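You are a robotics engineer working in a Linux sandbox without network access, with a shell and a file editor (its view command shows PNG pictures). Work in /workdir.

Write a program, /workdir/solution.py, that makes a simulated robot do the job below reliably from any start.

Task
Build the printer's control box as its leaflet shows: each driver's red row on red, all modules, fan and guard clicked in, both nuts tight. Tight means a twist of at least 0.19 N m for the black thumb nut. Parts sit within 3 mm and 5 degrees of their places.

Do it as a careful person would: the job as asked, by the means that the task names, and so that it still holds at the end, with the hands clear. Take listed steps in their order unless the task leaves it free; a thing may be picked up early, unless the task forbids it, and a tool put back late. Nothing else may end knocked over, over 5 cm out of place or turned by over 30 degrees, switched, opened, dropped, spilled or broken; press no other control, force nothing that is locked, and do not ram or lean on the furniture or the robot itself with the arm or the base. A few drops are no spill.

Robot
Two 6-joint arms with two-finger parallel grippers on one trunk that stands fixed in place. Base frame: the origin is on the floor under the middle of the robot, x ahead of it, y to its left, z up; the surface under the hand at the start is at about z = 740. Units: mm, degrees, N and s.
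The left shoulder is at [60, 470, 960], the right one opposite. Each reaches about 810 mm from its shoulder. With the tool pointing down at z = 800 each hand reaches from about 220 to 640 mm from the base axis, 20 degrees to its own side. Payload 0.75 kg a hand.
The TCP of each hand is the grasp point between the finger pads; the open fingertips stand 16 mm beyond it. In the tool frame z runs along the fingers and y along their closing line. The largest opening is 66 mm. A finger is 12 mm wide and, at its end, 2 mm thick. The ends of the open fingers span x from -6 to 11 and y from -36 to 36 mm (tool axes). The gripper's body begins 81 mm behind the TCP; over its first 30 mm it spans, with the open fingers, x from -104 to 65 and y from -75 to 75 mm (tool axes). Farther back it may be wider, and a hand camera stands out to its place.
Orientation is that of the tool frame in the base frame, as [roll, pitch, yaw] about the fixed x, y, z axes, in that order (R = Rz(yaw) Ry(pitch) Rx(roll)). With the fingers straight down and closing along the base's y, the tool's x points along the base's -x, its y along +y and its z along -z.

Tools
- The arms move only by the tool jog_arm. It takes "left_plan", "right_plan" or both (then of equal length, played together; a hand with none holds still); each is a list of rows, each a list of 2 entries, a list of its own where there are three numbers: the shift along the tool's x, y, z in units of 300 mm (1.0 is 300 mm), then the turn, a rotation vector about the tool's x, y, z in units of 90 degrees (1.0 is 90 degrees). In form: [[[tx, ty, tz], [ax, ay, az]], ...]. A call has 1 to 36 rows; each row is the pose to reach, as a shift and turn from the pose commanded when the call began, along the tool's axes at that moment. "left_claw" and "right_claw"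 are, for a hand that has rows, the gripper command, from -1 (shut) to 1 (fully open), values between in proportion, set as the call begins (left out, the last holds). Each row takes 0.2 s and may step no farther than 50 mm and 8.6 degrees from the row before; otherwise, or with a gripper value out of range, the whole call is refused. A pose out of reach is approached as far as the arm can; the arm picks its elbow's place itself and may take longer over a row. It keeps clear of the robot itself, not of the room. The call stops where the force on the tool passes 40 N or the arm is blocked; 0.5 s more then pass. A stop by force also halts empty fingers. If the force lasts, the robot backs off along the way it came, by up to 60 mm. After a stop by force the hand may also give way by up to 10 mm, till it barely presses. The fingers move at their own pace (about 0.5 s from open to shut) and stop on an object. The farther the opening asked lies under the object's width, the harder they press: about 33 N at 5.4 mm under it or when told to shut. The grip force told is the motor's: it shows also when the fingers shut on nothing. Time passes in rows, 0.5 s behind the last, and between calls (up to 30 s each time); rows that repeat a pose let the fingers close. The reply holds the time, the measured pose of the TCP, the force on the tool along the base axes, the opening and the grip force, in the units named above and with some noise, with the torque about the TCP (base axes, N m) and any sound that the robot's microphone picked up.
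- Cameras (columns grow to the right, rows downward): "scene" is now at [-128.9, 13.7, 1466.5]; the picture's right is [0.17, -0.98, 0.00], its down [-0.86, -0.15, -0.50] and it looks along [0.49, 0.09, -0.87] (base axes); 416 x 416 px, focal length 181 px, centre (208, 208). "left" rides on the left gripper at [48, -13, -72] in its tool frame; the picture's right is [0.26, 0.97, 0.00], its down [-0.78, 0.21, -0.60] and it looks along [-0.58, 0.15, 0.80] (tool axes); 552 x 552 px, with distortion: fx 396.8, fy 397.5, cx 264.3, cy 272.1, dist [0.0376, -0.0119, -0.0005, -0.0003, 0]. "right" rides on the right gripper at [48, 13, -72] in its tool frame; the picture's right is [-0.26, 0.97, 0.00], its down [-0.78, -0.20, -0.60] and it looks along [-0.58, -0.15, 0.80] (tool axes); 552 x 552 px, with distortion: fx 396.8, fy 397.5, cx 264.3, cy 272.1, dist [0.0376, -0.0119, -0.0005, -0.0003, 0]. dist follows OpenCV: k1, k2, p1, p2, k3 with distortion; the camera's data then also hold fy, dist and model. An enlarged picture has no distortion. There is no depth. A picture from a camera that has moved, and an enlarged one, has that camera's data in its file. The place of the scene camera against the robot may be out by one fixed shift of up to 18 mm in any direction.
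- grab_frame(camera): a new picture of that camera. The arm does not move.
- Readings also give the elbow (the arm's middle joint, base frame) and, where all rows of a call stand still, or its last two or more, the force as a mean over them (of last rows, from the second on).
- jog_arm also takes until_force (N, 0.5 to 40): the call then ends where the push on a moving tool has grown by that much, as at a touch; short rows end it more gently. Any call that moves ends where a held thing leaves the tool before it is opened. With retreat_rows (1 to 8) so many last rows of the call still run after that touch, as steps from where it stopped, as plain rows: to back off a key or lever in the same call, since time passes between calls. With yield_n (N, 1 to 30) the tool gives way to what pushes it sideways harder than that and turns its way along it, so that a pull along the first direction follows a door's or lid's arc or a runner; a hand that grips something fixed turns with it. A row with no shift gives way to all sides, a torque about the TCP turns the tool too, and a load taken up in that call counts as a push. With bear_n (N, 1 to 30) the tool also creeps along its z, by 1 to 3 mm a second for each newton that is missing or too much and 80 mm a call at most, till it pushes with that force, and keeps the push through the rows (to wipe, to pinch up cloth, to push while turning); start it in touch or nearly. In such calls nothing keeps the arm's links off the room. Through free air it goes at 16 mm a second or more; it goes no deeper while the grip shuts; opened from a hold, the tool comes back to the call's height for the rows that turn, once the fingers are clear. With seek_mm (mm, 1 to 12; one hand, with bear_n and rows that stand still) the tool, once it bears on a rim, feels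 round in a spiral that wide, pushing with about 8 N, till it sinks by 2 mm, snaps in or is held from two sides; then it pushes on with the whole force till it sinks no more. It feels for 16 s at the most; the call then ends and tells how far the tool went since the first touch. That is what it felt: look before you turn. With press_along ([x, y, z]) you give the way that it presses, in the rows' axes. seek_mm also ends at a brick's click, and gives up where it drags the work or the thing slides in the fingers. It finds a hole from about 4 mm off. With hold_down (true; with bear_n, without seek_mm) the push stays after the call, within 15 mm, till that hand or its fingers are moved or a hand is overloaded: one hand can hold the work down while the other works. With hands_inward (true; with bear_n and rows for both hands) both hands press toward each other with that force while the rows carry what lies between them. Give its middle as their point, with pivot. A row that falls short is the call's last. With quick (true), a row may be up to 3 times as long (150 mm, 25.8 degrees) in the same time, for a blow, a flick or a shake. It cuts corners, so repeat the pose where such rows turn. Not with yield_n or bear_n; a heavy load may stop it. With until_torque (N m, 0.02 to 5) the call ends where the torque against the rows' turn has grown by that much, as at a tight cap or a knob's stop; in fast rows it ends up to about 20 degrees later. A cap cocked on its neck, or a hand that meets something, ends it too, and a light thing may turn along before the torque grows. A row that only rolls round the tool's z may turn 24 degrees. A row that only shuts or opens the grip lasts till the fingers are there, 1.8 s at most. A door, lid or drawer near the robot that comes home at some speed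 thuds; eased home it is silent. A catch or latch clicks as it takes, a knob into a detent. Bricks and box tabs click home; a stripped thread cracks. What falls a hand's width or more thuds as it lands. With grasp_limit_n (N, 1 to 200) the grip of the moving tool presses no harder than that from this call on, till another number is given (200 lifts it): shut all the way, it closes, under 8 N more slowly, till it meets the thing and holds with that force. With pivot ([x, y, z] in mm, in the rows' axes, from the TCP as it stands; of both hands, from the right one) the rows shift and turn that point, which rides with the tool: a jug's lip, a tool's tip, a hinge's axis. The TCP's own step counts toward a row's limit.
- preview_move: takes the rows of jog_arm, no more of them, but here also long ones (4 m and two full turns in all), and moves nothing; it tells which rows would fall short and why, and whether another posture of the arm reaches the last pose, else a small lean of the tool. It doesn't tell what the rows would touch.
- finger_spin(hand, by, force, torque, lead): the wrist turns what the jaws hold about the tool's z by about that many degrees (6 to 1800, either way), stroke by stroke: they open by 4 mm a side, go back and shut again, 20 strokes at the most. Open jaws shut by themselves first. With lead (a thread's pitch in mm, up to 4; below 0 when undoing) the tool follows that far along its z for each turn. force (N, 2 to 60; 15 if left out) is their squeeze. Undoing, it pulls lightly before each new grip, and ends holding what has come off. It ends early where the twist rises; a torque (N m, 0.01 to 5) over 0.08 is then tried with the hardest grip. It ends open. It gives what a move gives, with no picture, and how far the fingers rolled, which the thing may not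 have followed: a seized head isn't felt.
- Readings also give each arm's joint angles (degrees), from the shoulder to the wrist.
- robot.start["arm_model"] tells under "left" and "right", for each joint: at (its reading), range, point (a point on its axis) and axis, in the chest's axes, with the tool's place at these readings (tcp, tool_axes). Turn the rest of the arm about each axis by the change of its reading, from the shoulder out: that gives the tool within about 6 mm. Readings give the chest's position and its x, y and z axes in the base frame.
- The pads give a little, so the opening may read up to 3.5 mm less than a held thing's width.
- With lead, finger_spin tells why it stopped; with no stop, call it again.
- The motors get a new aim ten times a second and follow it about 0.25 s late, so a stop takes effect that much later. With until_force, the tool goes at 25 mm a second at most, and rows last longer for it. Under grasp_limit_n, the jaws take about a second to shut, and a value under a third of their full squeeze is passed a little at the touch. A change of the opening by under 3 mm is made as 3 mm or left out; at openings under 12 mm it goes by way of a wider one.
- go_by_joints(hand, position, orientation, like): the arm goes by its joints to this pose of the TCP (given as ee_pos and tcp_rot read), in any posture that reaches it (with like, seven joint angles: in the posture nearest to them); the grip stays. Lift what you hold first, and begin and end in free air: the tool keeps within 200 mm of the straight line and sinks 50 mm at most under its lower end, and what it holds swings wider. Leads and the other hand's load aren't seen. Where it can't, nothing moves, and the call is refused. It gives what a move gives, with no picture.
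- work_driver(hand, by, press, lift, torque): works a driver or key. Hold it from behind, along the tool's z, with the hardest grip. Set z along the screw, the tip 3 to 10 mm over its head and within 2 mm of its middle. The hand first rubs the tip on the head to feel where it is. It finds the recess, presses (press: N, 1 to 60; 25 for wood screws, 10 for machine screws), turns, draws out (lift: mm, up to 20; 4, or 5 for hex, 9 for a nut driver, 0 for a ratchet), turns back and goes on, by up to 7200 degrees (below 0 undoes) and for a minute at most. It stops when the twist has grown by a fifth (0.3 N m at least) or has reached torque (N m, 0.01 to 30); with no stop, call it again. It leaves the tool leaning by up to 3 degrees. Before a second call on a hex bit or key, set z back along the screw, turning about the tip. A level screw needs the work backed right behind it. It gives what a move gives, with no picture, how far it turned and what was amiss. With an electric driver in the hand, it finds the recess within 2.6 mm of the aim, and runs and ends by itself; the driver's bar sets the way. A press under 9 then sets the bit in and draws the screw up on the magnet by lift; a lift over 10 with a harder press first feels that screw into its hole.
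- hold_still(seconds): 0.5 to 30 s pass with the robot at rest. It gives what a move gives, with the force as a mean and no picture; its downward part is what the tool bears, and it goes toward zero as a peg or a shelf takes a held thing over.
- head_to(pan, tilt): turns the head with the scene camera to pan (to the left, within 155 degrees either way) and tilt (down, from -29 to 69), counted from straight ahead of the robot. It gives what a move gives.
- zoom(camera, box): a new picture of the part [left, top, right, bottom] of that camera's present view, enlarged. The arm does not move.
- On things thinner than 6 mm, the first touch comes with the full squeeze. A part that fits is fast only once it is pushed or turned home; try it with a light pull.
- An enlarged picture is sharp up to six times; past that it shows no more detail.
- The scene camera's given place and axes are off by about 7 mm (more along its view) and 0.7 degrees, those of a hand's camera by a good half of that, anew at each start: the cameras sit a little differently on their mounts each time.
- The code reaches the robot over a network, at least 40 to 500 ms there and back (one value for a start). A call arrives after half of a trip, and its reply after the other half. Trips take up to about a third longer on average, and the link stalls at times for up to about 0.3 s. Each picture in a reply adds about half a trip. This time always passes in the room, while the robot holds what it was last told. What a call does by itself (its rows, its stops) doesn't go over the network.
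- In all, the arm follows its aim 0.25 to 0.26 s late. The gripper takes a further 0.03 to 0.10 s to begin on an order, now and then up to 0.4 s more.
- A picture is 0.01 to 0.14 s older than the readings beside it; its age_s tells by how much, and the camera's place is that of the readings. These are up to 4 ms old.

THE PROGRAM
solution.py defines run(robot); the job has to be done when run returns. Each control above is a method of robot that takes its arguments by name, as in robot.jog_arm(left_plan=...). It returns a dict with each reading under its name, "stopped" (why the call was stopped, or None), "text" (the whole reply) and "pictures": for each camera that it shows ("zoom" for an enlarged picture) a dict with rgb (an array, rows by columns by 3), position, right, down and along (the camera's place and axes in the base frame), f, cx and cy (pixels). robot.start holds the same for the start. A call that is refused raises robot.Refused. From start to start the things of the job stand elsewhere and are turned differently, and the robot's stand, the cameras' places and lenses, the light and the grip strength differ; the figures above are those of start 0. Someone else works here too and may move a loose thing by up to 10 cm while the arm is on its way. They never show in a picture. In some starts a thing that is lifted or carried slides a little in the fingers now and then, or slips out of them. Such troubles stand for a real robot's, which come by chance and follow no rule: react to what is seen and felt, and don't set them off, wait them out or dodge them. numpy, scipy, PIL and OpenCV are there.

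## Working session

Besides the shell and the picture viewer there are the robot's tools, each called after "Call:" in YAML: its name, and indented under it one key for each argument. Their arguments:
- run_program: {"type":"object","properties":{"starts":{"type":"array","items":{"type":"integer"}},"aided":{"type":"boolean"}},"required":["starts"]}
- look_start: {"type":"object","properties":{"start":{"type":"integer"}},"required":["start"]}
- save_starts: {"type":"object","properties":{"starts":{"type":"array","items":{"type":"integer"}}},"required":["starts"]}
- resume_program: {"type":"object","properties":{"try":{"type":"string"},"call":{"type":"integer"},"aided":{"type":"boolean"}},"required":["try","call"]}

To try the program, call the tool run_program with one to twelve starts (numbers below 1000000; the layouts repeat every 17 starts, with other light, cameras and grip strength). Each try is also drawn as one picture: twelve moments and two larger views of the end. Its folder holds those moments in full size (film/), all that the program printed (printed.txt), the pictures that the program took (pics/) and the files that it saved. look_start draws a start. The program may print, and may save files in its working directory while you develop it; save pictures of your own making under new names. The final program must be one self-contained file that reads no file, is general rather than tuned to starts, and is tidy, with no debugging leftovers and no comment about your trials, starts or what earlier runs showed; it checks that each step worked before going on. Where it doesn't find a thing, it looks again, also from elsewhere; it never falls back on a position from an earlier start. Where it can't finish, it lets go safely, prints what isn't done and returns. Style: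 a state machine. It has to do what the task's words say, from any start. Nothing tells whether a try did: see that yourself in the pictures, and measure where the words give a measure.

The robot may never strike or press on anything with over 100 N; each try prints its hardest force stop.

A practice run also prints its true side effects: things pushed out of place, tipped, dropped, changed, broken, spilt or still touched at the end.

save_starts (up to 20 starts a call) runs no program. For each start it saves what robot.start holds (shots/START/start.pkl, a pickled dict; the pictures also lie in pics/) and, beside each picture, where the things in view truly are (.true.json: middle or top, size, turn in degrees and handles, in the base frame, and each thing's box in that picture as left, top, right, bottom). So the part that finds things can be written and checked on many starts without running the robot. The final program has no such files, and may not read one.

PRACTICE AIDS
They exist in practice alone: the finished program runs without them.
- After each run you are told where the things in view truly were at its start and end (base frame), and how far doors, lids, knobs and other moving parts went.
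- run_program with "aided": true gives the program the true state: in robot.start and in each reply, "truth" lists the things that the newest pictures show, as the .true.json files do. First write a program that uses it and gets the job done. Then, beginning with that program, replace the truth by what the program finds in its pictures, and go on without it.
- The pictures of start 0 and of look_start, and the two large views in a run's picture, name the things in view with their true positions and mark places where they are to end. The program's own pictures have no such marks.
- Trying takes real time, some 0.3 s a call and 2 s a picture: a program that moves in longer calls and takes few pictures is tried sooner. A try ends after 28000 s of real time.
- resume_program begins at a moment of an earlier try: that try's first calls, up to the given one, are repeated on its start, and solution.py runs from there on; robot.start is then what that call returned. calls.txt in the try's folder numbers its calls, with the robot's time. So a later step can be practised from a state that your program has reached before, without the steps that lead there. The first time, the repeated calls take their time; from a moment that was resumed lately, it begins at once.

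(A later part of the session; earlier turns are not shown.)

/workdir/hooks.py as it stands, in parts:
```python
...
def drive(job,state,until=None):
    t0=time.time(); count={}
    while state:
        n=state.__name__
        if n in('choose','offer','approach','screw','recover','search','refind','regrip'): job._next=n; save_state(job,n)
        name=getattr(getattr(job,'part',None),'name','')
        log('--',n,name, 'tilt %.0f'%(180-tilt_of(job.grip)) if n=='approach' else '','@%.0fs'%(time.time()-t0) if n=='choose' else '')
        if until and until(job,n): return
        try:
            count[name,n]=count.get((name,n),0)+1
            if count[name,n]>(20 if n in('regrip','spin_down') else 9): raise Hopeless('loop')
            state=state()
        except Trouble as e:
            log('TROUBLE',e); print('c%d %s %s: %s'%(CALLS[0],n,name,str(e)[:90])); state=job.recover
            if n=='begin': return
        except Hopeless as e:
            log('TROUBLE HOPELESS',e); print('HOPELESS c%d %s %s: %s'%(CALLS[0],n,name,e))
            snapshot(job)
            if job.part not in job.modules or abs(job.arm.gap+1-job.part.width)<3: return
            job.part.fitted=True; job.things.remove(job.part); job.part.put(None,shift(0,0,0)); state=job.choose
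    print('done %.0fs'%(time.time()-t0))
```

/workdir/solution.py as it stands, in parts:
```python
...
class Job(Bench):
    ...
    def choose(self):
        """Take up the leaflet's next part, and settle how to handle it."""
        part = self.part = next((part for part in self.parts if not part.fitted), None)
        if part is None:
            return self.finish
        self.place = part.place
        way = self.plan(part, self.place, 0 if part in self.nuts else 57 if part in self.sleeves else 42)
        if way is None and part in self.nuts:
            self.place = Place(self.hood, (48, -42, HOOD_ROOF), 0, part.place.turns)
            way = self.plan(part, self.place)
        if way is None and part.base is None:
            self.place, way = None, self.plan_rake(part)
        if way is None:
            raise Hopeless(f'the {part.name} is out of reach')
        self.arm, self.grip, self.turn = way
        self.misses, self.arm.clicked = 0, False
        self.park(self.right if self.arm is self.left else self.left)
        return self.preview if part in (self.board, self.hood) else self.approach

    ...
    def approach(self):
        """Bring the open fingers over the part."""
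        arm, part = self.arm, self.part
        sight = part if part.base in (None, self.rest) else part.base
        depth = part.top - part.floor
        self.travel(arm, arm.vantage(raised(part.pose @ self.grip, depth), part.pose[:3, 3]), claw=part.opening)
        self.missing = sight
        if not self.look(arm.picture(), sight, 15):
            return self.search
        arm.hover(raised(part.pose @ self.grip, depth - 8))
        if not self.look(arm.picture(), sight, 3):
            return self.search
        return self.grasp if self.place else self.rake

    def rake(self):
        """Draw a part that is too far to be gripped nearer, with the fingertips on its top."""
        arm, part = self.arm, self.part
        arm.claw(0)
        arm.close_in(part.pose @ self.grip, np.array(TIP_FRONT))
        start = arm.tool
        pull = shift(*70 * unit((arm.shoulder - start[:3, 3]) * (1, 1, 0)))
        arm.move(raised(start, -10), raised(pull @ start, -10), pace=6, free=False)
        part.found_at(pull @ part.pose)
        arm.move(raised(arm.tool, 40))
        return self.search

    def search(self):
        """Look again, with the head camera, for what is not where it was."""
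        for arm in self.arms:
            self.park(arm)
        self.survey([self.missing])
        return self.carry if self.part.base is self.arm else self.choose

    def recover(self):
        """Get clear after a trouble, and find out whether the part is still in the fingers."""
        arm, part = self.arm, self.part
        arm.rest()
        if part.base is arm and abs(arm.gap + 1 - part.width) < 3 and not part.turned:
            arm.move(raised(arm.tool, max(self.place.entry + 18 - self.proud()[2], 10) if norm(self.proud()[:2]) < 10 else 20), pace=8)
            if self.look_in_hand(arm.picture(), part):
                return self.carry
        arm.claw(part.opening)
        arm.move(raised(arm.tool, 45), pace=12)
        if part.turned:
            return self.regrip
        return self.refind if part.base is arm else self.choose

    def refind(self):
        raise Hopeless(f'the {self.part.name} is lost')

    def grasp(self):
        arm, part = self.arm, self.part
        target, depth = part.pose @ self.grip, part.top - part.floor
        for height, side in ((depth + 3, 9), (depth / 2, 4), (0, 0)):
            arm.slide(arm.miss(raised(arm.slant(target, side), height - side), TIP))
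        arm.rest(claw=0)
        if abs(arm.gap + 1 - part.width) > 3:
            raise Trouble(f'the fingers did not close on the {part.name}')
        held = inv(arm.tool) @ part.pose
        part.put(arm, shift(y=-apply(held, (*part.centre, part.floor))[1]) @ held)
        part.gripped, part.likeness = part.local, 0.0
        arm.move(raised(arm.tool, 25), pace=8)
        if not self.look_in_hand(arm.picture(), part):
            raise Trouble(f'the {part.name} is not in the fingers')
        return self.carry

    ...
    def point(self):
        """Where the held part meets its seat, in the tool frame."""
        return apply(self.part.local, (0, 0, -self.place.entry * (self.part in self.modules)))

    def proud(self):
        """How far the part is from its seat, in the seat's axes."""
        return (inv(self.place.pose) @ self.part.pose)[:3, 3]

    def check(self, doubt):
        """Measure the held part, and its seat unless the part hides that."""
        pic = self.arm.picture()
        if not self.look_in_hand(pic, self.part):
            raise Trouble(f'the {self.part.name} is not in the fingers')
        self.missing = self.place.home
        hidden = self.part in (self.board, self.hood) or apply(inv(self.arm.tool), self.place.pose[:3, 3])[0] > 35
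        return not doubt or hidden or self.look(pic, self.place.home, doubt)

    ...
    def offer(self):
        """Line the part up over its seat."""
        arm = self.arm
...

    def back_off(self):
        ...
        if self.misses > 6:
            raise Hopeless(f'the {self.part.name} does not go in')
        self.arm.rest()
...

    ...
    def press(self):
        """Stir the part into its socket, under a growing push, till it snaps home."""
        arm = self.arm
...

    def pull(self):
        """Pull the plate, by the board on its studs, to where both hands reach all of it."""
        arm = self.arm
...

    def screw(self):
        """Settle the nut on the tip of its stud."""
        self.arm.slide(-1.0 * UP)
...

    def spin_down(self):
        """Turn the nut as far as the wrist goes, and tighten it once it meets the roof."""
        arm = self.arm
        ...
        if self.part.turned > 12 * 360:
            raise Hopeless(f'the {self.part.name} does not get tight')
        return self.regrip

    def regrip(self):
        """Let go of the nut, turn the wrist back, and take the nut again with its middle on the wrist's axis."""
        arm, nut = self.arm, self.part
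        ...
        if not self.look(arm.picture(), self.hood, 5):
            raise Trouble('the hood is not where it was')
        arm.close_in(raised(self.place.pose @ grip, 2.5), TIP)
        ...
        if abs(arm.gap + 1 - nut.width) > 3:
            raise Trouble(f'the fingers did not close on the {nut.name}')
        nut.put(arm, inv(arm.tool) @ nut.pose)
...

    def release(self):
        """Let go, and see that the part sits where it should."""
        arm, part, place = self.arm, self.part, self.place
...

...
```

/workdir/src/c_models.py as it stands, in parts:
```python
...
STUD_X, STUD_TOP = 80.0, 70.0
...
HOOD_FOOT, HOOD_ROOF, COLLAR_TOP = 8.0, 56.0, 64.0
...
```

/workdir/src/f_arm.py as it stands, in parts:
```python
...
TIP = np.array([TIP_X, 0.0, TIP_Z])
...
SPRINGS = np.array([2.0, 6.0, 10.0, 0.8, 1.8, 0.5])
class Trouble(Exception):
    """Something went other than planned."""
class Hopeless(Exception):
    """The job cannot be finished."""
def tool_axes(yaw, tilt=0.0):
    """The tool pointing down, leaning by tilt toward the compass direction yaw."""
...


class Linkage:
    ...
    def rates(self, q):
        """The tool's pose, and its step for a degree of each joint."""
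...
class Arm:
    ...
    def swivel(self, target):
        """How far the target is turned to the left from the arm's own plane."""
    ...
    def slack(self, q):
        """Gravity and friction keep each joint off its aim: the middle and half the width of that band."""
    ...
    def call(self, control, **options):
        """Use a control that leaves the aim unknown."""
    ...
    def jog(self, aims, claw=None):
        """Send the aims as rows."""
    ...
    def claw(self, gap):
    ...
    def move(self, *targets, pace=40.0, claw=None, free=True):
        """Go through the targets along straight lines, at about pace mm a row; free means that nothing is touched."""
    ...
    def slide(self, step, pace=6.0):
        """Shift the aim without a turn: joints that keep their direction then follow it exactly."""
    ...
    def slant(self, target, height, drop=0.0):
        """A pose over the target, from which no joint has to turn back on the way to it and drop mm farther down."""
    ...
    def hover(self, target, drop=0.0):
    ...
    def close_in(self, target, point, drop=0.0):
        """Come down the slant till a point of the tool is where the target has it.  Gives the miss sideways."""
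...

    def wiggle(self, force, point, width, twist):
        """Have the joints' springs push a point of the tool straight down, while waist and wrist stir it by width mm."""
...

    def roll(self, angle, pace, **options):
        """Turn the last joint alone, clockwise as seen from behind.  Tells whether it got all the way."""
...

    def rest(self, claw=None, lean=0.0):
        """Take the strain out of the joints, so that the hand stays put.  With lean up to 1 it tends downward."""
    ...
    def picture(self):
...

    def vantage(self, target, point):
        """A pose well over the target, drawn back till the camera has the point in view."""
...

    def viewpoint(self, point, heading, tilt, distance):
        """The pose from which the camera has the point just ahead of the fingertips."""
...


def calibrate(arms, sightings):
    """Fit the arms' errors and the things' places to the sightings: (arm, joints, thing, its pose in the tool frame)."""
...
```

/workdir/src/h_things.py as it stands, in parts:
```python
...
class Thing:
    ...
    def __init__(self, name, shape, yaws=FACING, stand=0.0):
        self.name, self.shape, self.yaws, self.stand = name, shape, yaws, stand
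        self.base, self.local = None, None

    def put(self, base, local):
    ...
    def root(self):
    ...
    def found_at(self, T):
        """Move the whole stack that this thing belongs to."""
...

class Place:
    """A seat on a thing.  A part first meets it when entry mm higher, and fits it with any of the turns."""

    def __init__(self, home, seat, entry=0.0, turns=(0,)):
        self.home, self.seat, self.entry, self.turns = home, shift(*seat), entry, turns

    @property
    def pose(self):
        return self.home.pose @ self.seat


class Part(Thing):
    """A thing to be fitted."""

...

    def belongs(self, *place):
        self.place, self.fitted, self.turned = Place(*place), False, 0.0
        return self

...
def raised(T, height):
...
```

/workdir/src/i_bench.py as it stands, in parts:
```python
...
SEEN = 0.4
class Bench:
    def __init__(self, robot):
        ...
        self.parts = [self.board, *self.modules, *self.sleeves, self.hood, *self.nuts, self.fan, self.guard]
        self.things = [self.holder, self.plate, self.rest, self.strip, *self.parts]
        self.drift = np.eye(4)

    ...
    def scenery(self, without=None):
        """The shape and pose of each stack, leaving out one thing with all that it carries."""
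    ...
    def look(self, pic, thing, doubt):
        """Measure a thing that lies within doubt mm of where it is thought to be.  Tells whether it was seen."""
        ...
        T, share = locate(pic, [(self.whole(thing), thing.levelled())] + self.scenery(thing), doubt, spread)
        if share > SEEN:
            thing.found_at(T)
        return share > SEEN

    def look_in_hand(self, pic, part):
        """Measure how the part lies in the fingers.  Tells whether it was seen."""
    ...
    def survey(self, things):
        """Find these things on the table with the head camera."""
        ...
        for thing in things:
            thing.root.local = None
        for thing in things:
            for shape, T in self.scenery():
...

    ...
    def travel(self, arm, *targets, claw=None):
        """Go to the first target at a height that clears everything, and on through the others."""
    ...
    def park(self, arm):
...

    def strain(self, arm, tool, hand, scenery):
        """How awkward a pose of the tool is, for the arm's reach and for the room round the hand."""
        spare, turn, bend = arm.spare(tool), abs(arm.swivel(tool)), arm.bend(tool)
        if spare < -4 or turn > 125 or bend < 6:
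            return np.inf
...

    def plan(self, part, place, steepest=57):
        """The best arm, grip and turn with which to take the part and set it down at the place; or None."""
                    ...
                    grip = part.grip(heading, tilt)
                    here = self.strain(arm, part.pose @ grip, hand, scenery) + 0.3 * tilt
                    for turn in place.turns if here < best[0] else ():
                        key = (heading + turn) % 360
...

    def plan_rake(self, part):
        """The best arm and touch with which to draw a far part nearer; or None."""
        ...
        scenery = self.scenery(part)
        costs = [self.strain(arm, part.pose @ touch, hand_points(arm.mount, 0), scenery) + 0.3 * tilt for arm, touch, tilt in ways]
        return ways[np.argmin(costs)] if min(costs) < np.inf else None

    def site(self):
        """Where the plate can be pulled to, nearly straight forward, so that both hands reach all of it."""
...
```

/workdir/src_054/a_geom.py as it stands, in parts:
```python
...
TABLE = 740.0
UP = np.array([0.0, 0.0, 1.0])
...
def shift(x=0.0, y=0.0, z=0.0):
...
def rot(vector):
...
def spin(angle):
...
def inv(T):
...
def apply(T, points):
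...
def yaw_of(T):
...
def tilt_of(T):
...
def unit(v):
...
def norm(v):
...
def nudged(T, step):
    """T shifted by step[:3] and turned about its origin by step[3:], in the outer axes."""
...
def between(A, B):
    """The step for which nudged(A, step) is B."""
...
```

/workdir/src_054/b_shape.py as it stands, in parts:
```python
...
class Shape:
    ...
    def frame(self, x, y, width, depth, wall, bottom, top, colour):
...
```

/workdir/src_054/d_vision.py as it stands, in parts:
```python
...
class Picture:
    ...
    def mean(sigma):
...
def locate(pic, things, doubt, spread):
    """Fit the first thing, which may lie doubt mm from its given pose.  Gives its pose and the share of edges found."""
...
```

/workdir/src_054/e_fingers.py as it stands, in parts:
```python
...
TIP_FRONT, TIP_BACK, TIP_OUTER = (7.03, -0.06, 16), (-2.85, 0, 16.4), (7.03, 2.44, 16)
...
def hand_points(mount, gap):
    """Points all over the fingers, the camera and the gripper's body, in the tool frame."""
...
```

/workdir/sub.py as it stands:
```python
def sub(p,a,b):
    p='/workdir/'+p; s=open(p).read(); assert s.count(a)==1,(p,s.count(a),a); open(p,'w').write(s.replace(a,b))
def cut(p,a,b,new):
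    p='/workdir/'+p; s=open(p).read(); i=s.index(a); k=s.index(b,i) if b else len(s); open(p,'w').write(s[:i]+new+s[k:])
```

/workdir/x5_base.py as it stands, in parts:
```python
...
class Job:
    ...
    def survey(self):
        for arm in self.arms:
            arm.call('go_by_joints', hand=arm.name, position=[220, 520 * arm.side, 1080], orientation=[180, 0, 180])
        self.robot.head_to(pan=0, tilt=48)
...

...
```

```bash
cd /workdir; python - <<'E'
from sub import *
cut('src/f_arm.py','    def wiggle(self','    def roll(self','''    def wiggle(self, force, point, width, twist, rows=20, ramp=3):
        """Have the joints' springs push a point of the tool straight down, while waist and wrist stir it by width mm."""
        T, J = self.linkage.rates(self.q)
        middle, half = self.slack(self.q)
        sink = J[2] + np.radians(np.cross(J[3:].T, T[:3, :3] @ point)[:, 2])
        push = between(self.aim, self.linkage.place(self.q + middle + half * (0, 1, 0, 0, 0, 0) - force * np.degrees(sink) / 1000 / SPRINGS))
        swing = half + np.r_[width / np.linalg.norm(J[:3, :5], axis=0).clip(1), twist]
        outward = unit((T[:2, 3] - self.shoulder[:2]) @ J[:2, 3:5])
        steps = []
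        for k in range(1, rows + 1):
            stir = np.r_[np.sin(0.9 * k), 0, 0, outward * np.cos(0.9 * k), np.sin(1.3 * k)] * np.clip(min((k - 2) / 8, (rows - k) / 3), 0, 1)
            steps.append(push * min(k / ramp, 1) + J @ (swing * stir))
        self.jog([nudged(self.aim, step) for step in steps])

''')
sub('src/h_things.py','''        self.base, self.local = None, None
''','''        self.base, self.local, self.measured = None, None, False
''')
cut('src/h_things.py','class Place:','class Part','''class Place:
    """A seat on a thing, or on its own.  A part first meets it when entry mm higher, and fits it with any of the turns."""

    def __init__(self, home, seat, entry=0.0, turns=(0,)):
        self.home, self.seat, self.entry, self.turns = home, seat, entry, turns

    @property
    def pose(self):
        return self.seat if self.home is None else self.home.pose @ self.seat


''')
sub('src/h_things.py','''    def belongs(self, *place):
        self.place, self.fitted, self.turned = Place(*place), False, 0.0''','''    def belongs(self, home, seat, entry, turns=(0,)):
        self.place, self.fitted, self.turned = Place(home, shift(*seat), entry, turns), False, 0.0''')
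sub('src/i_bench.py','''        if share > SEEN:
            thing.found_at(T)
        return''','''        if share > SEEN:
            thing.found_at(T)
            thing.root.measured = True
        return''')
sub('src/i_bench.py','''            thing.root.local = None
''','''            thing.root.local, thing.root.measured = None, False
''')
sub('src/i_bench.py','''    def strain(self, arm, tool, hand, scenery):
        """How awkward a pose of the tool is, for the arm's reach and for the room round the hand."""
        spare, turn, bend = arm.spare(tool), abs(arm.swivel(tool)), arm.bend(tool)
        if spare < -4 or''','''    def strain(self, arm, tool, hand, scenery, leeway=3.0):
        """How awkward a pose of the tool is, for the arm's reach and for the room round the hand."""
        spare, turn, bend = arm.spare(tool), abs(arm.swivel(tool)), arm.bend(tool)
        if spare < -leeway or''')
sub('src/i_bench.py','''self.strain(arm, part.pose @ grip, hand, scenery) + 0.3 * tilt
''','''self.strain(arm, part.pose @ grip, hand, scenery, 3 if part.root.measured else 25) + 0.3 * tilt
''')
sub('src/i_bench.py','''        costs = [self.strain(arm, part.pose @ touch, hand_points(arm.mount, 0), scenery) + 0.3 * tilt for arm, touch, tilt in ways]''',
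'''        costs = [self.strain(arm, part.pose @ touch, hand_points(arm.mount, 0), scenery, 3 if part.measured else 25) + 0.3 * tilt
                 for arm, touch, tilt in ways]''')
E
cat > src/j_job.py <<'E'


# ---------------------------------------------------------------- the job: each state returns the next one

STROKE, TIGHT = 150.0, 0.36


class Job(Bench):

    def begin(self):
        for arm in self.arms:
            arm.call('go_by_joints', hand=arm.name, position=[220, 520 * arm.side, 1080], orientation=[180, 0, 180])
        self.robot.head_to(pan=0, tilt=48)
        self.survey([self.hood, self.holder, self.plate, self.board, self.strip, self.fan, self.guard, *self.nuts])
        self.calibrate()
        return self.choose

    def choose(self):
        """Take up the leaflet's next part, and settle how to handle it."""
        part = self.part = next((part for part in self.parts if not part.fitted), None)
        if part is None:
            return self.finish
        self.place = part.place
        way = self.plan(part, self.place, 0 if part in self.nuts else 57 if part in self.sleeves else 42)
        if way is None and part in self.nuts:
            self.place = Place(self.hood, shift(48, -42, HOOD_ROOF), 0, part.place.turns)
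            way = self.plan(part, self.place)
        if way is None and part.base is None:
            self.place, way = None, self.plan_rake(part)
        if way is None:
            raise Hopeless(f'the {part.name} is out of reach')
        self.arm, self.grip, self.turn = way
        self.misses, self.failures, self.arm.clicked = 0, 0, False
        self.park(self.right if self.arm is self.left else self.left)
        return self.preview if part in self.wide else self.approach

    def preview(self):
        """Measure the seat of a wide part now, since the part will hide it."""
        arm = self.arm
        self.travel(arm, raised(self.part.place.pose @ spin(self.turn) @ self.grip, 100), claw=66)
        self.missing = self.plate
        return self.approach if self.look(arm.picture(), self.plate, 10) else self.search

    def approach(self):
        """Bring the open fingers over the part."""
        arm, part = self.arm, self.part
        sight = self.missing = part if part.base in (None, self.rest) else part.base
        depth, planned, guessed = part.top - part.floor, part.pose, not part.root.measured
        self.travel(arm, arm.vantage(raised(part.pose @ self.grip, depth), part.pose[:3, 3]), claw=part.opening)
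        if not self.look(arm.picture(), sight, 20):
            return self.search
        if norm(between(planned, part.pose)[:2]) > 12 or guessed and arm.spare(part.pose @ self.grip) < 10:
            return self.choose
        arm.hover(raised(part.pose @ self.grip, depth - 8))
        if not self.look(arm.picture(), sight, 3):
            return self.search
        return self.grasp if self.place else self.rake

    def rake(self):
        """Draw a part that is too far to be gripped nearer, with the fingertips on its top."""
        arm, part = self.arm, self.part
        arm.claw(0)
        arm.close_in(part.pose @ self.grip, np.array(TIP_FRONT))
        start = arm.tool
        pull = shift(*70 * unit((arm.shoulder - start[:3, 3]) * (1, 1, 0)))
        arm.move(raised(start, -10), raised(pull @ start, -10), pace=6, free=False)
        part.found_at(pull @ part.pose)
        arm.move(raised(arm.tool, 40))
        return self.search

    def search(self):
        """Look again, with the head camera, for what is not where it was."""
        for arm in self.arms:
            self.park(arm)
        self.survey([self.missing])
        return self.carry if self.part.base is self.arm else self.choose

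    def recover(self):
        """Get clear after a trouble, and find out whether the part is still in the fingers."""
        arm, part = self.arm, self.part
        arm.rest()
        if part.base is arm and abs(arm.gap + 1 - part.width) < 3 and not part.turned:
            arm.move(raised(arm.tool, max(self.place.entry + 18 - self.proud()[2], 10) if self.aside() < 10 else 20), pace=8)
            if self.look_in_hand(arm.picture(), part):
                return self.carry
        arm.claw(part.opening)
        arm.move(raised(arm.tool, 45), pace=12)
        if part.turned:
            return self.regrip
        return self.refind if part.base is arm else self.choose

    def refind(self):
        raise Hopeless(f'the {self.part.name} is lost')

    def grasp(self):
        arm, part = self.arm, self.part
        target, depth = part.pose @ self.grip, part.top - part.floor
        for height, side in ((depth + 3, 9), (depth / 2, 4), (0, 0)):
            arm.slide(arm.miss(raised(arm.slant(target, side), height - side), TIP))
        arm.rest(claw=0)
        if abs(arm.gap + 1 - part.width) > 3:
            raise Trouble(f'the fingers did not close on the {part.name}')
        held = inv(arm.tool) @ part.pose
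        part.source = Place(None, part.pose)
        part.put(arm, shift(y=-apply(held, (*part.centre, part.floor))[1]) @ held)
        part.gripped, part.likeness = part.local, 0.0
        arm.move(raised(arm.tool, 25), pace=8)
        self.check()
        return self.carry

    def target(self):
        """The tool's pose that has the held part just over where it first meets its seat.  Each failure tries another spot."""
        aside = rot((0, 0, 137.5 * self.failures)) @ (1.1 * np.sqrt(max(self.failures - 1, 0)), 0, self.place.entry - 0.3)
        return self.place.pose @ shift(*aside) @ spin(self.turn) @ inv(self.part.local)

    def point(self):
        """Where the held part meets its seat, in the tool frame."""
        return apply(self.part.local, (0, 0, -self.place.entry * (self.part in self.modules)))

    def proud(self):
        """How far the part is from its seat, in the seat's axes."""
        return (inv(self.place.pose) @ self.part.pose)[:3, 3]

    def aside(self):
        """How far the part is beside the spot that it was aimed at."""
        return norm(self.arm.miss(self.target(), self.point())[:2])

    def askew(self):
        return tilt_of(inv(self.place.pose) @ self.part.pose)

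    def check(self):
        """Measure how the part lies in the fingers.  Gives the picture."""
        pic = self.arm.picture()
        if not self.look_in_hand(pic, self.part):
            raise Trouble(f'the {self.part.name} is not in the fingers')
        return pic

    def see_seat(self, pic, doubt):
        """Measure the seat, unless the part hides it.  Tells whether all is well."""
        self.missing = self.plate if self.part in self.sleeves else self.place.home
        return self.part in self.wide or self.missing is None or self.look(pic, self.missing, doubt)

    def carry(self):
        arm, home = self.arm, self.place.home or self.place
        if self.place is self.part.place and arm.spare(self.target()) < -5:
            return self.put_back
        self.travel(arm, arm.vantage(self.target(), self.place.pose[:3, 3], home.pose[:3, 3]))
        return self.offer if self.see_seat(self.check(), 10) else self.search

    def put_back(self):
        """Take the part back to where it came from, for a new grip."""
        self.place, self.turn, self.failures = self.part.source, 0, 0
        return self.carry

    def offer(self):
        """Line the part up over its seat."""
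        arm, part = self.arm, self.part
        arm.hover(self.target(), self.place.entry)
        in_view = apply(inv(arm.tool), self.place.pose[:3, 3])[0] < 35
        if not self.see_seat(self.check(), 2 * in_view) and in_view:
            return self.carry
        miss = arm.close_in(self.target(), self.point(), self.place.entry)
        if not self.place.entry:
            return self.lower
        if miss > (1.3 if part in self.snaps else 1.0) + 0.1 * self.misses:
            self.misses += 1
            return self.back_off
        return self.screw if part in self.nuts else self.press if part in self.snaps else self.enter

    def retry(self):
        self.failures, self.misses = self.failures + 1, 0
        if self.failures > 10:
            raise Hopeless(f'the {self.part.name} does not go in')
        return self.back_off

    def back_off(self):
        arm = self.arm
        arm.rest()
        arm.move(raised(arm.tool, max(self.place.entry - self.proud()[2], 0) + 18), pace=8)
        if arm.spare(self.target()) < 0 or self.part in self.wide and tilt_of(inv(self.part.gripped) @ self.part.local) > 7:
            return self.put_back
        return self.offer

    def enter(self):
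        """Stir the part under a slowly growing push till its holes drop over the studs."""
        wide, entry = self.part in self.wide, self.place.entry
        for _ in range(2):
            self.arm.wiggle(3.5, self.point(), 1.1, 1.0 if wide else 0.4, 30, 26)
            if self.proud()[2] < entry - 2.5:
                self.check()
                seen = inv(self.place.pose) @ self.part.pose
                if seen[2, 3] + wide * STUD_X * abs(seen[2, 0]) < entry - 3.5 and self.aside() < 3.5:
                    return self.lower
            if self.askew() > 2.5 or self.aside() > 3.5:
                break
        return self.retry

    def lower(self):
        arm, part = self.arm, self.part
        while self.proud()[2] > 2.5:
            before = self.proud()[2]
            arm.slide(-min(before - 0.5, 14) * UP, 4)
            if before - self.proud()[2] < 0.5 and arm.force[2] > 9:
                if not self.place.entry:
                    break
                return self.retry
        if self.place.entry:
            self.check()
            if self.aside() > 5 or self.askew() > 6:
                return self.retry
        if self.place is self.board.place:
            return self.pull
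        arm.slide(-2.5 * UP)
        return self.release

    def press(self):
        """Stir the part into its socket, under a growing push, till it snaps home."""
        arm = self.arm
        arm.clicked = False
        arm.slide(-1.5 * UP)
        for force in (8, 12, 16, 20, 24, 28):
            arm.wiggle(force, self.point(), 1.2, 0.6)
            if arm.clicked:
                return self.release
            if self.aside() > 2.6:
                break
        return self.retry

    def pull(self):
        """Pull the plate, by the board on its studs, to where both hands reach all of it."""
        arm = self.arm
        self.plate.found_at(self.board.pose @ inv(self.place.seat))
        arm.move(shift(*(self.site() - self.plate.pose)[:2, 3]) @ arm.tool, pace=10, free=False)
        self.plate.found_at(self.board.pose @ inv(self.place.seat))
        return self.release

    def screw(self):
        """Settle the nut on the tip of its stud."""
        self.arm.slide(-1.0 * UP)
        self.arm.wiggle(4, self.point(), 1.1, 0.4)
        return self.spin_down if self.aside() < 2.4 else self.retry

    def spin_down(self):
        """Turn the nut as far as the wrist goes, and tighten it once it meets the roof."""
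        arm = self.arm
        before = arm.wound
        free = arm.roll(STROKE - before, 10, until_torque=0.12)
        while not free and arm.wound < STROKE + 15:
            arm.roll(2, 1.1)
            if arm.twist > TIGHT:
                return self.release
        self.part.turned += arm.wound - before
        if self.part.turned > 12 * 360:
            raise Hopeless(f'the {self.part.name} does not get tight')
        return self.regrip

    def regrip(self):
        """Let go of the nut, turn the wrist back, and take the nut again with its middle on the wrist's axis."""
        arm, nut = self.arm, self.part
        arm.rest()
        arm.claw(52)
        nut.put(self.hood, raised(self.place.seat, max(self.place.entry - nut.turned / 360, 0)))
        arm.roll(-STROKE - arm.wound, 22)
        grip = nut.grip(yaw_of(inv(self.hood.pose) @ arm.tool @ pose(turn=tool_axes(0))), 0)
        arm.hover(raised(self.place.pose @ grip, 2.5))
        self.missing = self.hood
        if not self.look(arm.picture(), self.hood, 5):
            raise Trouble('the hood is not where it was')
        arm.close_in(raised(self.place.pose @ grip, 2.5), TIP)
        arm.rest(claw=0)
        if abs(arm.gap + 1 - nut.width) > 3:
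            raise Trouble(f'the fingers did not close on the {nut.name}')
        nut.put(arm, inv(arm.tool) @ nut.pose)
        return self.spin_down

    def release(self):
        """Let go, and see that the part sits where it should."""
        arm, part, place = self.arm, self.part, self.place
        clicked = arm.clicked
        arm.rest(lean=1.0 * clicked)
        if clicked and not arm.clicked:
            return self.press
        arm.claw(part.opening)
        if place is not part.place:
            part.put(None, part.pose)
            part.stand = place.pose[2, 3] - TABLE
            arm.move(raised(arm.tool, 45), pace=12)
            return self.choose
        part.put(place.home, place.seat)
        arm.move(raised(arm.tool, 30), arm.vantage(raised(arm.tool, -20), part.pose[:3, 3], part.pose[:3, 3] + part.top * UP), pace=15)
        pic = arm.picture()
        self.look(pic, part if part in self.wide else place.home, 25 if part is self.board else 6)
        T, share = locate(pic, [(part.shape, part.pose)] + self.scenery(part), 2, (0.5, 0.5, 3, 1, 1, 1))
        if share < SEEN:
            return self.refind
        part.fitted = arm.clicked == clicked and (inv(part.pose) @ T)[2, 3] < 3
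        return self.choose

    def finish(self):
        for arm in self.arms:
            self.park(arm)
E
python - <<'E'
import sys; sys.path.insert(0,'/workdir')
from sub import *
cut('src/f_arm.py','    def vantage(self','    def viewpoint','''    def vantage(self, target, *points):
        """A pose well over the target, drawn back till the camera has the middle of the points in view."""
        T = self.slant(target, 70)
        back = unit(T[:3, 0] * (1, 1, 0))
        return shift(*back * max(apply(inv(T), np.mean(points, axis=0))[0] - 10, 0) / (back @ T[:3, 0])) @ T

''')
sub('src/i_bench.py','''        self.things = [''','''        self.wide, self.snaps = (self.board, self.hood), (*self.modules, self.fan, self.guard)
        self.things = [''')
E
```

```text
(no output)
```

```bash
cd /workdir; python - <<'E'
from sub import *
cut('src/f_arm.py','    def vantage(self','    def viewpoint','''    def vantage(self, target, *points):
        """A pose well over the target, drawn back till the camera has the points in view."""
        T = self.slant(target, 70)
        back = unit(T[:3, 0] * (1, 1, 0))
        return shift(*back * max(apply(inv(T), points)[:, 0].max() - 10, 0) / (back @ T[:3, 0])) @ T

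''')
sub('src/j_job.py','''        arm, home = self.arm, self.place.home or self.place
        if self.place is self.part.place and arm.spare(self.target()) < -5:
            return self.put_back
        self.travel(arm, arm.vantage(self.target(), self.place.pose[:3, 3], home.pose[:3, 3]))
''','''        if self.awkward():
            return self.put_back
        seat, home = self.place.pose[:3, 3], (self.place.home or self.place).pose[:3, 3]
        self.travel(self.arm, self.arm.vantage(self.target(), seat, (seat + home) / 2))
''')
sub('src/j_job.py','''    def check(self):''','''    def awkward(self):
        """Whether the part has shifted so far in the fingers that it needs a new grip."""
        arm, part = self.arm, self.part
        strain = self.strain(arm, raised(self.target(), -self.place.entry), hand_points(arm.mount, part.width), self.scenery(part), 8)
        return self.place is part.place and (strain == np.inf or part in self.wide and tilt_of(self.grip @ part.local) > 7)

    def check(self):''')
sub('src/j_job.py','''        if arm.spare(self.target()) < 0 or self.part in self.wide and tilt_of(inv(self.part.gripped) @ self.part.local) > 7:
            return self.put_back
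        return self.offer''','''        return self.put_back if self.awkward() else self.offer''')
sub('src/j_job.py','''        in_view = apply(inv(arm.tool), self.place.pose[:3, 3])[0] < 35
        if not self.see_seat(self.check(), 2 * in_view) and in_view:
''','''        pic = self.check()
        if apply(inv(arm.tool), self.place.pose[:3, 3])[0] < 35 and not self.see_seat(pic, 2):
''')
sub('src/j_job.py','part.pose[:3, 3], part.pose[:3, 3] + part.top * UP), pace=15)','part.pose[:3, 3]), pace=15)')
sub('hooks.py',"if count[name,n]>(20 if n in('regrip','spin_down') else 9)","if count[name,n]>(20 if n in('regrip','spin_down','offer','back_off') else 12)")
E
sed -i 's/\/^-- (recover|relocate|refind|search)\//\/^-- (recover|put_back|refind|search|retry|rake)\//' S
./B - "
_b=Job.begin
def begin(self):
    r=_b(self)
    for m in self.modules: m.fitted=True
    return r
Job.begin=begin"
```

```text
(no output)
```

Call:
run_program:
  starts: [0,1,11,8]

```text
start 0: the program ran to its end; ended at 1285 s after 665 calls; force stops 0; side effects: none; picture: runs/055_start0/film.png
truly, at the start (base frame, mm): steel base plate middle [487.0, 72.0, 775.0], turned -87.0 degrees; main board middle [472.0, 343.0, 766.0], turned -94.0 degrees; vented hood middle [635.0, 305.0, 772.0], turned -86.0 degrees; spacer sleeve middle [614.0, -47.0, 766.0], turned 107.0 degrees; motor driver middle [521.0, -193.0, 761.0], turned -69.0 degrees; motor driver middle [478.0, -209.0, 761.0], turned -69.0 degrees; radio module middle [435.0, -97.0, 757.0], turned -69.0 degrees; heat sink middle [449.0, -135.0, 758.0], turned -69.0 degrees; heater relay middle [464.0, -172.0, 759.0], turned -69.0 degrees; terminal block middle [392.0, -114.0, 759.0], turned -69.0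 degrees; terminal block middle [406.0, -151.0, 759.0], turned -69.0 degrees; red blade fuse middle [421.0, -189.0, 760.0], turned -69.0 degrees; cooling fan middle [663.0, 136.0, 750.0], turned -88.0 degrees; fan guard middle [625.0, 24.0, 745.0], turned -76.0 degrees; black thumb nut middle [629.0, -216.0, 747.0], turned 68.0 degrees; poppy pane middle [469.0, -430.0, 792.0], turned -90.0 degrees
truly, at the end (base frame, mm): steel base plate middle [290.0, 79.0, 775.0], turned -86.0 degrees; main board middle [290.0, 78.0, 770.0], turned -86.0 degrees; vented hood middle [289.0, 79.0, 780.0], turned -86.0 degrees; spacer sleeve middle [295.0, -2.0, 780.0], turned 77.0 degrees; motor driver middle [478.0, -81.0, 761.0], turned -69.0 degrees; motor driver middle [492.0, -118.0, 761.0], turned -69.0 degrees; motor driver middle [507.0, -155.0, 761.0], turned -69.0 degrees; motor driver middle [521.0, -193.0, 761.0], turned -69.0 degrees; motor driver middle [478.0, -209.0, 761.0], turned -69.0 degrees; radio module middle [435.0, -97.0, 757.0], turned -69.0 degrees; heat sink middle [449.0, -135.0, 758.0], turned -69.0 degrees; heater relay middle [464.0, -172.0, 759.0], turned -69.0 degrees; terminal block middle [392.0, -114.0, 759.0], turned -69.0 degrees; terminal block middle [406.0, -151.0, 759.0], turned -69.0 degrees; red blade fuse middle [421.0, -189.0, 760.0], turned -69.0 degrees; yellow blade fuse middle [435.0, -226.0, 760.0], turned -69.0 degrees
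HOPELESS c654 approach fan guard: loop

start 1: the program ran to its end; ended at 1312 s after 675 calls; force stops 0; side effects: none; picture: runs/055_start1/film.png
truly, at the start (base frame, mm): steel base plate middle [476.0, 78.0, 775.0], turned -82.0 degrees; main board middle [401.0, 328.0, 766.0], turned -122.0 degrees; vented hood middle [681.0, 307.0, 772.0], turned -99.0 degrees; spacer sleeve middle [629.0, -37.0, 766.0], turned 77.0 degrees; motor driver middle [455.0, -81.0, 761.0], turned -59.0 degrees; motor driver middle [496.0, -150.0, 761.0], turned -59.0 degrees; motor driver middle [516.0, -184.0, 761.0], turned -59.0 degrees; motor driver middle [477.0, -208.0, 761.0], turned -59.0 degrees; radio module middle [415.0, -105.0, 757.0], turned -59.0 degrees; heat sink middle [436.0, -139.0, 758.0], turned -59.0 degrees; heater relay middle [456.0, -173.0, 759.0], turned -59.0 degrees; terminal block middle [376.0, -128.0, 759.0], turned -59.0 degrees; terminal block middle [396.0, -163.0, 759.0], turned -59.0 degrees; red blade fuse middle [417.0, -197.0, 760.0], turned -59.0 degrees; yellow blade fuse middle [437.0, -231.0, 760.0], turned -59.0 degrees; cooling fan middle [618.0, 140.0, 750.0], turned -93.0 degrees
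truly, at the end (base frame, mm): steel base plate middle [306.0, 47.0, 775.0], turned -85.0 degrees; main board middle [306.0, 47.0, 770.0], turned -85.0 degrees; vented hood middle [306.0, 48.0, 780.0], turned -85.0 degrees; spacer sleeve middle [313.0, -33.0, 780.0], turned 155.0 degrees; motor driver middle [455.0, -81.0, 761.0], turned -59.0 degrees; terminal block middle [376.0, -128.0, 759.0], turned -59.0 degrees; terminal block middle [396.0, -163.0, 759.0], turned -59.0 degrees; cooling fan middle [306.0, 48.0, 813.0], turned -175.0 degrees; fan guard middle [306.0, 48.0, 821.0], turned -84.0 degrees; black thumb nut middle [313.0, -33.0, 810.0], turned 75.0 degrees; black thumb nut middle [300.0, 127.0, 810.0], turned 178.0 degrees; poppy pane middle [434.0, -430.0, 792.0], turned -90.0 degrees; poppy pane middle [470.0, -430.0, 792.0], turned -90.0 degrees; poppy pane middle [506.0, -430.0, 792.0], turned -90.0 degrees; lantern base middle [485.0, -590.0, 760.0], turned -90.0 degrees; board rest middle [401.0, 328.0, 747.0], turned -122.0 degrees
c420 regrip right nut: the hood is not where it was
c428 regrip right nut: the hood is not where it was
c436 regrip right nut: the hood is not where it was
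c444 regrip right nut: the hood is not where it was
c452 regrip right nut: the hood is not where it was
c460 regrip right nut: the hood is not where it was
c468 regrip right nut: the hood is not where it was
c476 regrip right nut: the hood is not where it was
c484 regrip right nut: the hood is not where it was
c492 regrip right nut: the hood is not where it was
c500 regrip right nut: the hood is not where it was
c508 regrip right nut: the hood is not where it was
done 1997s

start 11: the program ran to its end; ended at 458 s after 217 calls; force stops 0; side effects: none; picture: runs/055_start11/film.png
truly, at the start (base frame, mm): steel base plate middle [465.0, 70.0, 775.0], turned -94.0 degrees; main board middle [347.0, 300.0, 766.0], turned -107.0 degrees; vented hood middle [631.0, 330.0, 772.0], turned -89.0 degrees; spacer sleeve middle [674.0, -55.0, 766.0], turned 65.0 degrees; spacer sleeve middle [653.0, -103.0, 766.0], turned 65.0 degrees; motor driver middle [498.0, -187.0, 761.0], turned -112.0 degrees; motor driver middle [483.0, -224.0, 761.0], turned -112.0 degrees; motor driver middle [468.0, -261.0, 761.0], turned -112.0 degrees; motor driver middle [425.0, -244.0, 761.0], turned -112.0 degrees; radio module middle [471.0, -133.0, 757.0], turned -112.0 degrees; heat sink middle [456.0, -170.0, 758.0], turned -112.0 degrees; heater relay middle [441.0, -207.0, 759.0], turned -112.0 degrees; terminal block middle [428.0, -115.0, 759.0], turned -112.0 degrees; terminal block middle [413.0, -152.0, 759.0], turned -112.0 degrees; red blade fuse middle [398.0, -189.0, 760.0], turned -112.0 degrees; yellow blade fuse middle [383.0, -226.0, 760.0], turned -112.0 degrees
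truly, at the end (base frame, mm): steel base plate middle [298.0, 38.0, 775.0], turned -93.0 degrees; main board middle [298.0, 38.0, 770.0], turned -93.0 degrees; vented hood middle [631.0, 330.0, 772.0], turned -89.0 degrees; spacer sleeve middle [294.0, -41.0, 780.0], turned 23.0 degrees; spacer sleeve middle [303.0, 119.0, 780.0], turned 125.0 degrees; motor driver middle [513.0, -150.0, 761.0], turned -112.0 degrees; motor driver middle [498.0, -187.0, 761.0], turned -112.0 degrees; motor driver middle [483.0, -224.0, 761.0], turned -112.0 degrees; motor driver middle [468.0, -261.0, 761.0], turned -112.0 degrees; motor driver middle [425.0, -244.0, 761.0], turned -112.0 degrees; radio module middle [471.0, -133.0, 757.0], turned -112.0 degrees; heat sink middle [456.0, -170.0, 758.0], turned -112.0 degrees; heater relay middle [441.0, -207.0, 759.0], turned -112.0 degrees; terminal block middle [428.0, -115.0, 759.0], turned -112.0 degrees; terminal block middle [413.0, -152.0, 759.0], turned -112.0 degrees; red blade fuse middle [398.0, -189.0, 760.0], turned -112.0 degrees
HOPELESS c204 refind right sleeve: the right sleeve is lost

start 8: the program ran to its end; ended at 587 s after 244 calls; force stops 0; side effects: none; picture: runs/055_start8/film.png
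truly, at the start (base frame, mm): steel base plate middle [485.0, 76.0, 775.0], turned -86.0 degrees; main board middle [428.0, 322.0, 766.0], turned -108.0 degrees; vented hood middle [642.0, 315.0, 772.0], turned -90.0 degrees; spacer sleeve middle [643.0, -45.0, 766.0], turned 62.0 degrees; motor driver middle [386.0, -79.0, 761.0], turned -84.0 degrees; motor driver middle [390.0, -119.0, 761.0], turned -84.0 degrees; motor driver middle [398.0, -198.0, 761.0], turned -84.0 degrees; radio module middle [340.0, -83.0, 757.0], turned -84.0 degrees; heat sink middle [344.0, -123.0, 758.0], turned -84.0 degrees; cooling fan middle [609.0, 171.0, 750.0], turned -100.0 degrees; fan guard middle [637.0, 80.0, 745.0], turned -119.0 degrees; black thumb nut middle [487.0, -232.0, 747.0], turned 127.0 degrees; poppy pane middle [433.0, -430.0, 792.0], turned -90.0 degrees; poppy pane middle [469.0, -430.0, 792.0], turned -90.0 degrees; module holder middle [346.0, -143.0, 748.0], turned -84.0 degrees; poppy pane middle [505.0, -430.0, 792.0], turned -90.0 degrees
truly, at the end (base frame, mm): steel base plate middle [302.0, 62.0, 775.0], turned -86.0 degrees; main board middle [302.0, 62.0, 770.0], turned -86.0 degrees; vented hood middle [303.0, 61.0, 780.0], turned -86.0 degrees; spacer sleeve middle [307.0, -18.0, 780.0], turned 16.0 degrees; motor driver middle [386.0, -79.0, 761.0], turned -84.0 degrees; motor driver middle [390.0, -119.0, 761.0], turned -84.0 degrees; motor driver middle [394.0, -158.0, 761.0], turned -84.0 degrees; motor driver middle [398.0, -198.0, 761.0], turned -84.0 degrees; radio module middle [340.0, -83.0, 757.0], turned -84.0 degrees; heat sink middle [344.0, -123.0, 758.0], turned -84.0 degrees; cooling fan middle [609.0, 171.0, 750.0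], turned -100.0 degrees; fan guard middle [637.0, 80.0, 745.0], turned -119.0 degrees; black thumb nut middle [264.0, 9.0, 810.0], turned -163.0 degrees; black thumb nut middle [487.0, -232.0, 747.0], turned 127.0 degrees; poppy pane middle [433.0, -430.0, 792.0], turned -90.0 degrees; poppy pane middle [469.0, -430.0, 792.0], turned -90.0 degrees
c227 grasp left nut: the left nut is not in the fingers
HOPELESS c232 refind left nut: the left nut is lost
```

```bash
cd /workdir; for s in 0 1 11 8; do echo; echo "=== start $s"; ./S 055_start$s | cut -c1-900; done
```

```text
=== start 0

main board tilt 0  | c90 m[0.1 -0.4 0.6] w[-1.5 -0.9 45.1] => 0.7 [-0.0 0.0 0.0 0 0.0 -0]
left sleeve tilt 36  | c121 m[-1.1 -1.2 -0.5] BACK c129 m[-0.1 0.2 -0.1] w[0.9 -1.4 45.6] => 0.8 [0.4 0.3 0.4 0.3 -0.1 -0]
right sleeve tilt 39  | c159 m[-0.6 -0.4 0] w[0.1 -0.1 47.1] w[0.4 -0.2 44.8] => 0.8 [0.1 -0.0 -0.1 -0.0 -0.0 -0]
hood tilt 12  | c194 m[-0.2 -0.4 -0.1] w[0.2 -0.9 6.8] w[0.0 -1.4 3.9] => 0.6 [0.0 0.0 -0.0 0.0 0 -0]
left nut tilt 15  | c224 m[0.1 0.1 -0.3]
left nut tilt 0  | c247 m[-0.3 -0.6 0.1] w[0.4 0.5 3.9] c259 m[-0.3 -0.8 -0.2] c270 m[-0.1 -0.2 0.2] c281 m[-0.2 -0.4 -0.4] c292 m[1.8 -2.4 0.7] c303 m[1.8 -2.5 1.7] c314 m[1.7 -2.8 1.6] c325 m[0.8 -1.9 1.1] <stopped in row 24 (left hand): the torque grew by the amount> => 0.6 [0.2 -0.6 -0.2 1.6 -0.2 0]
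right nut tilt 18  | c354 m[-0.1 0.6 0.1]
right nut tilt 0  | c376 m[0.4 0.4 0.0] w[0.6 0.7 4.0] c388 m[-0.7 -0.0 0.5] c399 m[-0.3 0.2 -0.0] c410 m[-0.1 0.6 -0.0] c421 m[-1.1 -0.6 0.1] c432 m[0.3 0.6 0.2] c443 m[0.1 0.1 1.0] c454 m[0.1 0.1 -0.0] <stopped in row 24 (right hand): the torque grew by the amoun> => 0.6 [0.6 -0.5 -0.8 0.7 1.0 -0]
fan tilt 42  |
fan tilt 42  | PUT_BACK c486 m[-0.2 -0.2 -1.2]
fan tilt 42  | c508 m[0.1 -0.3 -0.4] w[-0.7 0.2 2.1] w[-0.4 0.5 1.0] <heard: snap> w[-0.0 0.5 -0.2] => 0.8 [0.2 0.1 -0.1 0.0 0.1 0.5]
fan guard tilt 45  |
fan guard tilt 45  | RAKE c527 m[-0.3 -0.5 -2.6] SEARCH
fan guard tilt 45  |
fan guard tilt 45  | RAKE c550 m[-0.9 -0.1 -2.2] SEARCH
fan guard tilt 48  |
fan guard tilt 48  | RAKE c573 m[-0.1 -0.3 -2.3] SEARCH
fan guard tilt 48  |
fan guard tilt 48  | RAKE c596 m[-0.6 1.1 -2.4] SEARCH
fan guard tilt 48  |
fan guard tilt 48  | RAKE c619 m[-0.0 -0.0 -2.3] SEARCH
fan guard tilt 48  |
fan guard tilt 48  | RAKE c642 m[-0.3 0.1 -2.1] SEARCH
fan guard tilt 48  | {TROUBLE HOPELESS loop}

=== start 1

main board tilt 0  | c90 m[0.9 -0.6 2.2] BACK c98 m[-0.6 -0.7 -0.6] w[-0.6 -0.6 46.9] w[-1.4 -0.9 42.4] => 0.7 [-0.0 0.0 0.0 0 0.0 -0.0]
left sleeve tilt 39  | c131 m[0.5 0.1 0.4] w[0.9 -0.7 45.3] => 0.6 [0.2 0.7 0.7 0.8 0.1 -0]
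right sleeve tilt 54  | c161 m[-0.3 -0.3 -1.0] w[0.1 0.0 50.1] w[0.1 0.1 50.1] RETRY BACK c171 m[0.1 -0.2 0.1] w[-0.8 0.6 50.4] w[-0.8 1.3 50.1] RETRY BACK c181 m[-0.9 0.3 -0.2] w[-0.5 -0.3 50.2] w[-0.6 -0.2 50.1] RETRY BACK c191 m[-0.6 -0.2 -1.0] w[0.5 2.4 48.8] w[0.1 1.9 45.0] => 0.0 [-0.0 -0.1 -0.8 0.0 -0.0 0] REFIND {TROUBLE HOPELESS the right sleeve is lost}

=== start 11

main board tilt 0  | c90 m[0.9 -0.6 2.2] BACK c98 m[-0.6 -0.7 -0.6] w[-0.6 -0.6 46.9] w[-1.4 -0.9 42.4] => 0.7 [-0.0 0.0 0.0 0 0.0 -0.0]
left sleeve tilt 39  | c131 m[0.5 0.1 0.4] w[0.9 -0.7 45.3] => 0.6 [0.2 0.7 0.7 0.8 0.1 -0]
right sleeve tilt 54  | c161 m[-0.3 -0.3 -1.0] w[0.1 0.0 50.1] w[0.1 0.1 50.1] RETRY BACK c171 m[0.1 -0.2 0.1] w[-0.8 0.6 50.4] w[-0.8 1.3 50.1] RETRY BACK c181 m[-0.9 0.3 -0.2] w[-0.5 -0.3 50.2] w[-0.6 -0.2 50.1] RETRY BACK c191 m[-0.6 -0.2 -1.0] w[0.5 2.4 48.8] w[0.1 1.9 45.0] => 0.0 [-0.0 -0.1 -0.8 0.0 -0.0 0] REFIND {TROUBLE HOPELESS the right sleeve is lost}

=== start 8

main board tilt 0  | c90 m[-0.0 -0.4 0.6] w[-1.6 -1.0 44.4] => 0.6 [-0.0 0.0 0.0 0.0 0.0 -0.0]
left sleeve tilt 36  | c121 m[-0.3 0.3 0.2] w[0.4 0.0 44.8] => 0.8 [0.6 0.6 0.1 0.3 -0.5 -0]
right sleeve tilt 48  | c151 m[0.2 -0.1 0.3] w[0.5 -0.5 45.4] => 0.7 [0.3 -0 0.0 -0.0 0.0 0]
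hood tilt 12  | c184 m[-0.9 0.4 -0.3] w[-0.8 0.0 5.5] => 0.5 [-0.0 0.0 0.0 0.0 0.0 0.0]
left nut tilt 33  | c212 m[-0.2 -0.3 0.0]
left nut tilt 0  | {TROUBLE the left nut is not in the fingers} RECOVER REFIND {TROUBLE HOPELESS the left nut is lost}
```

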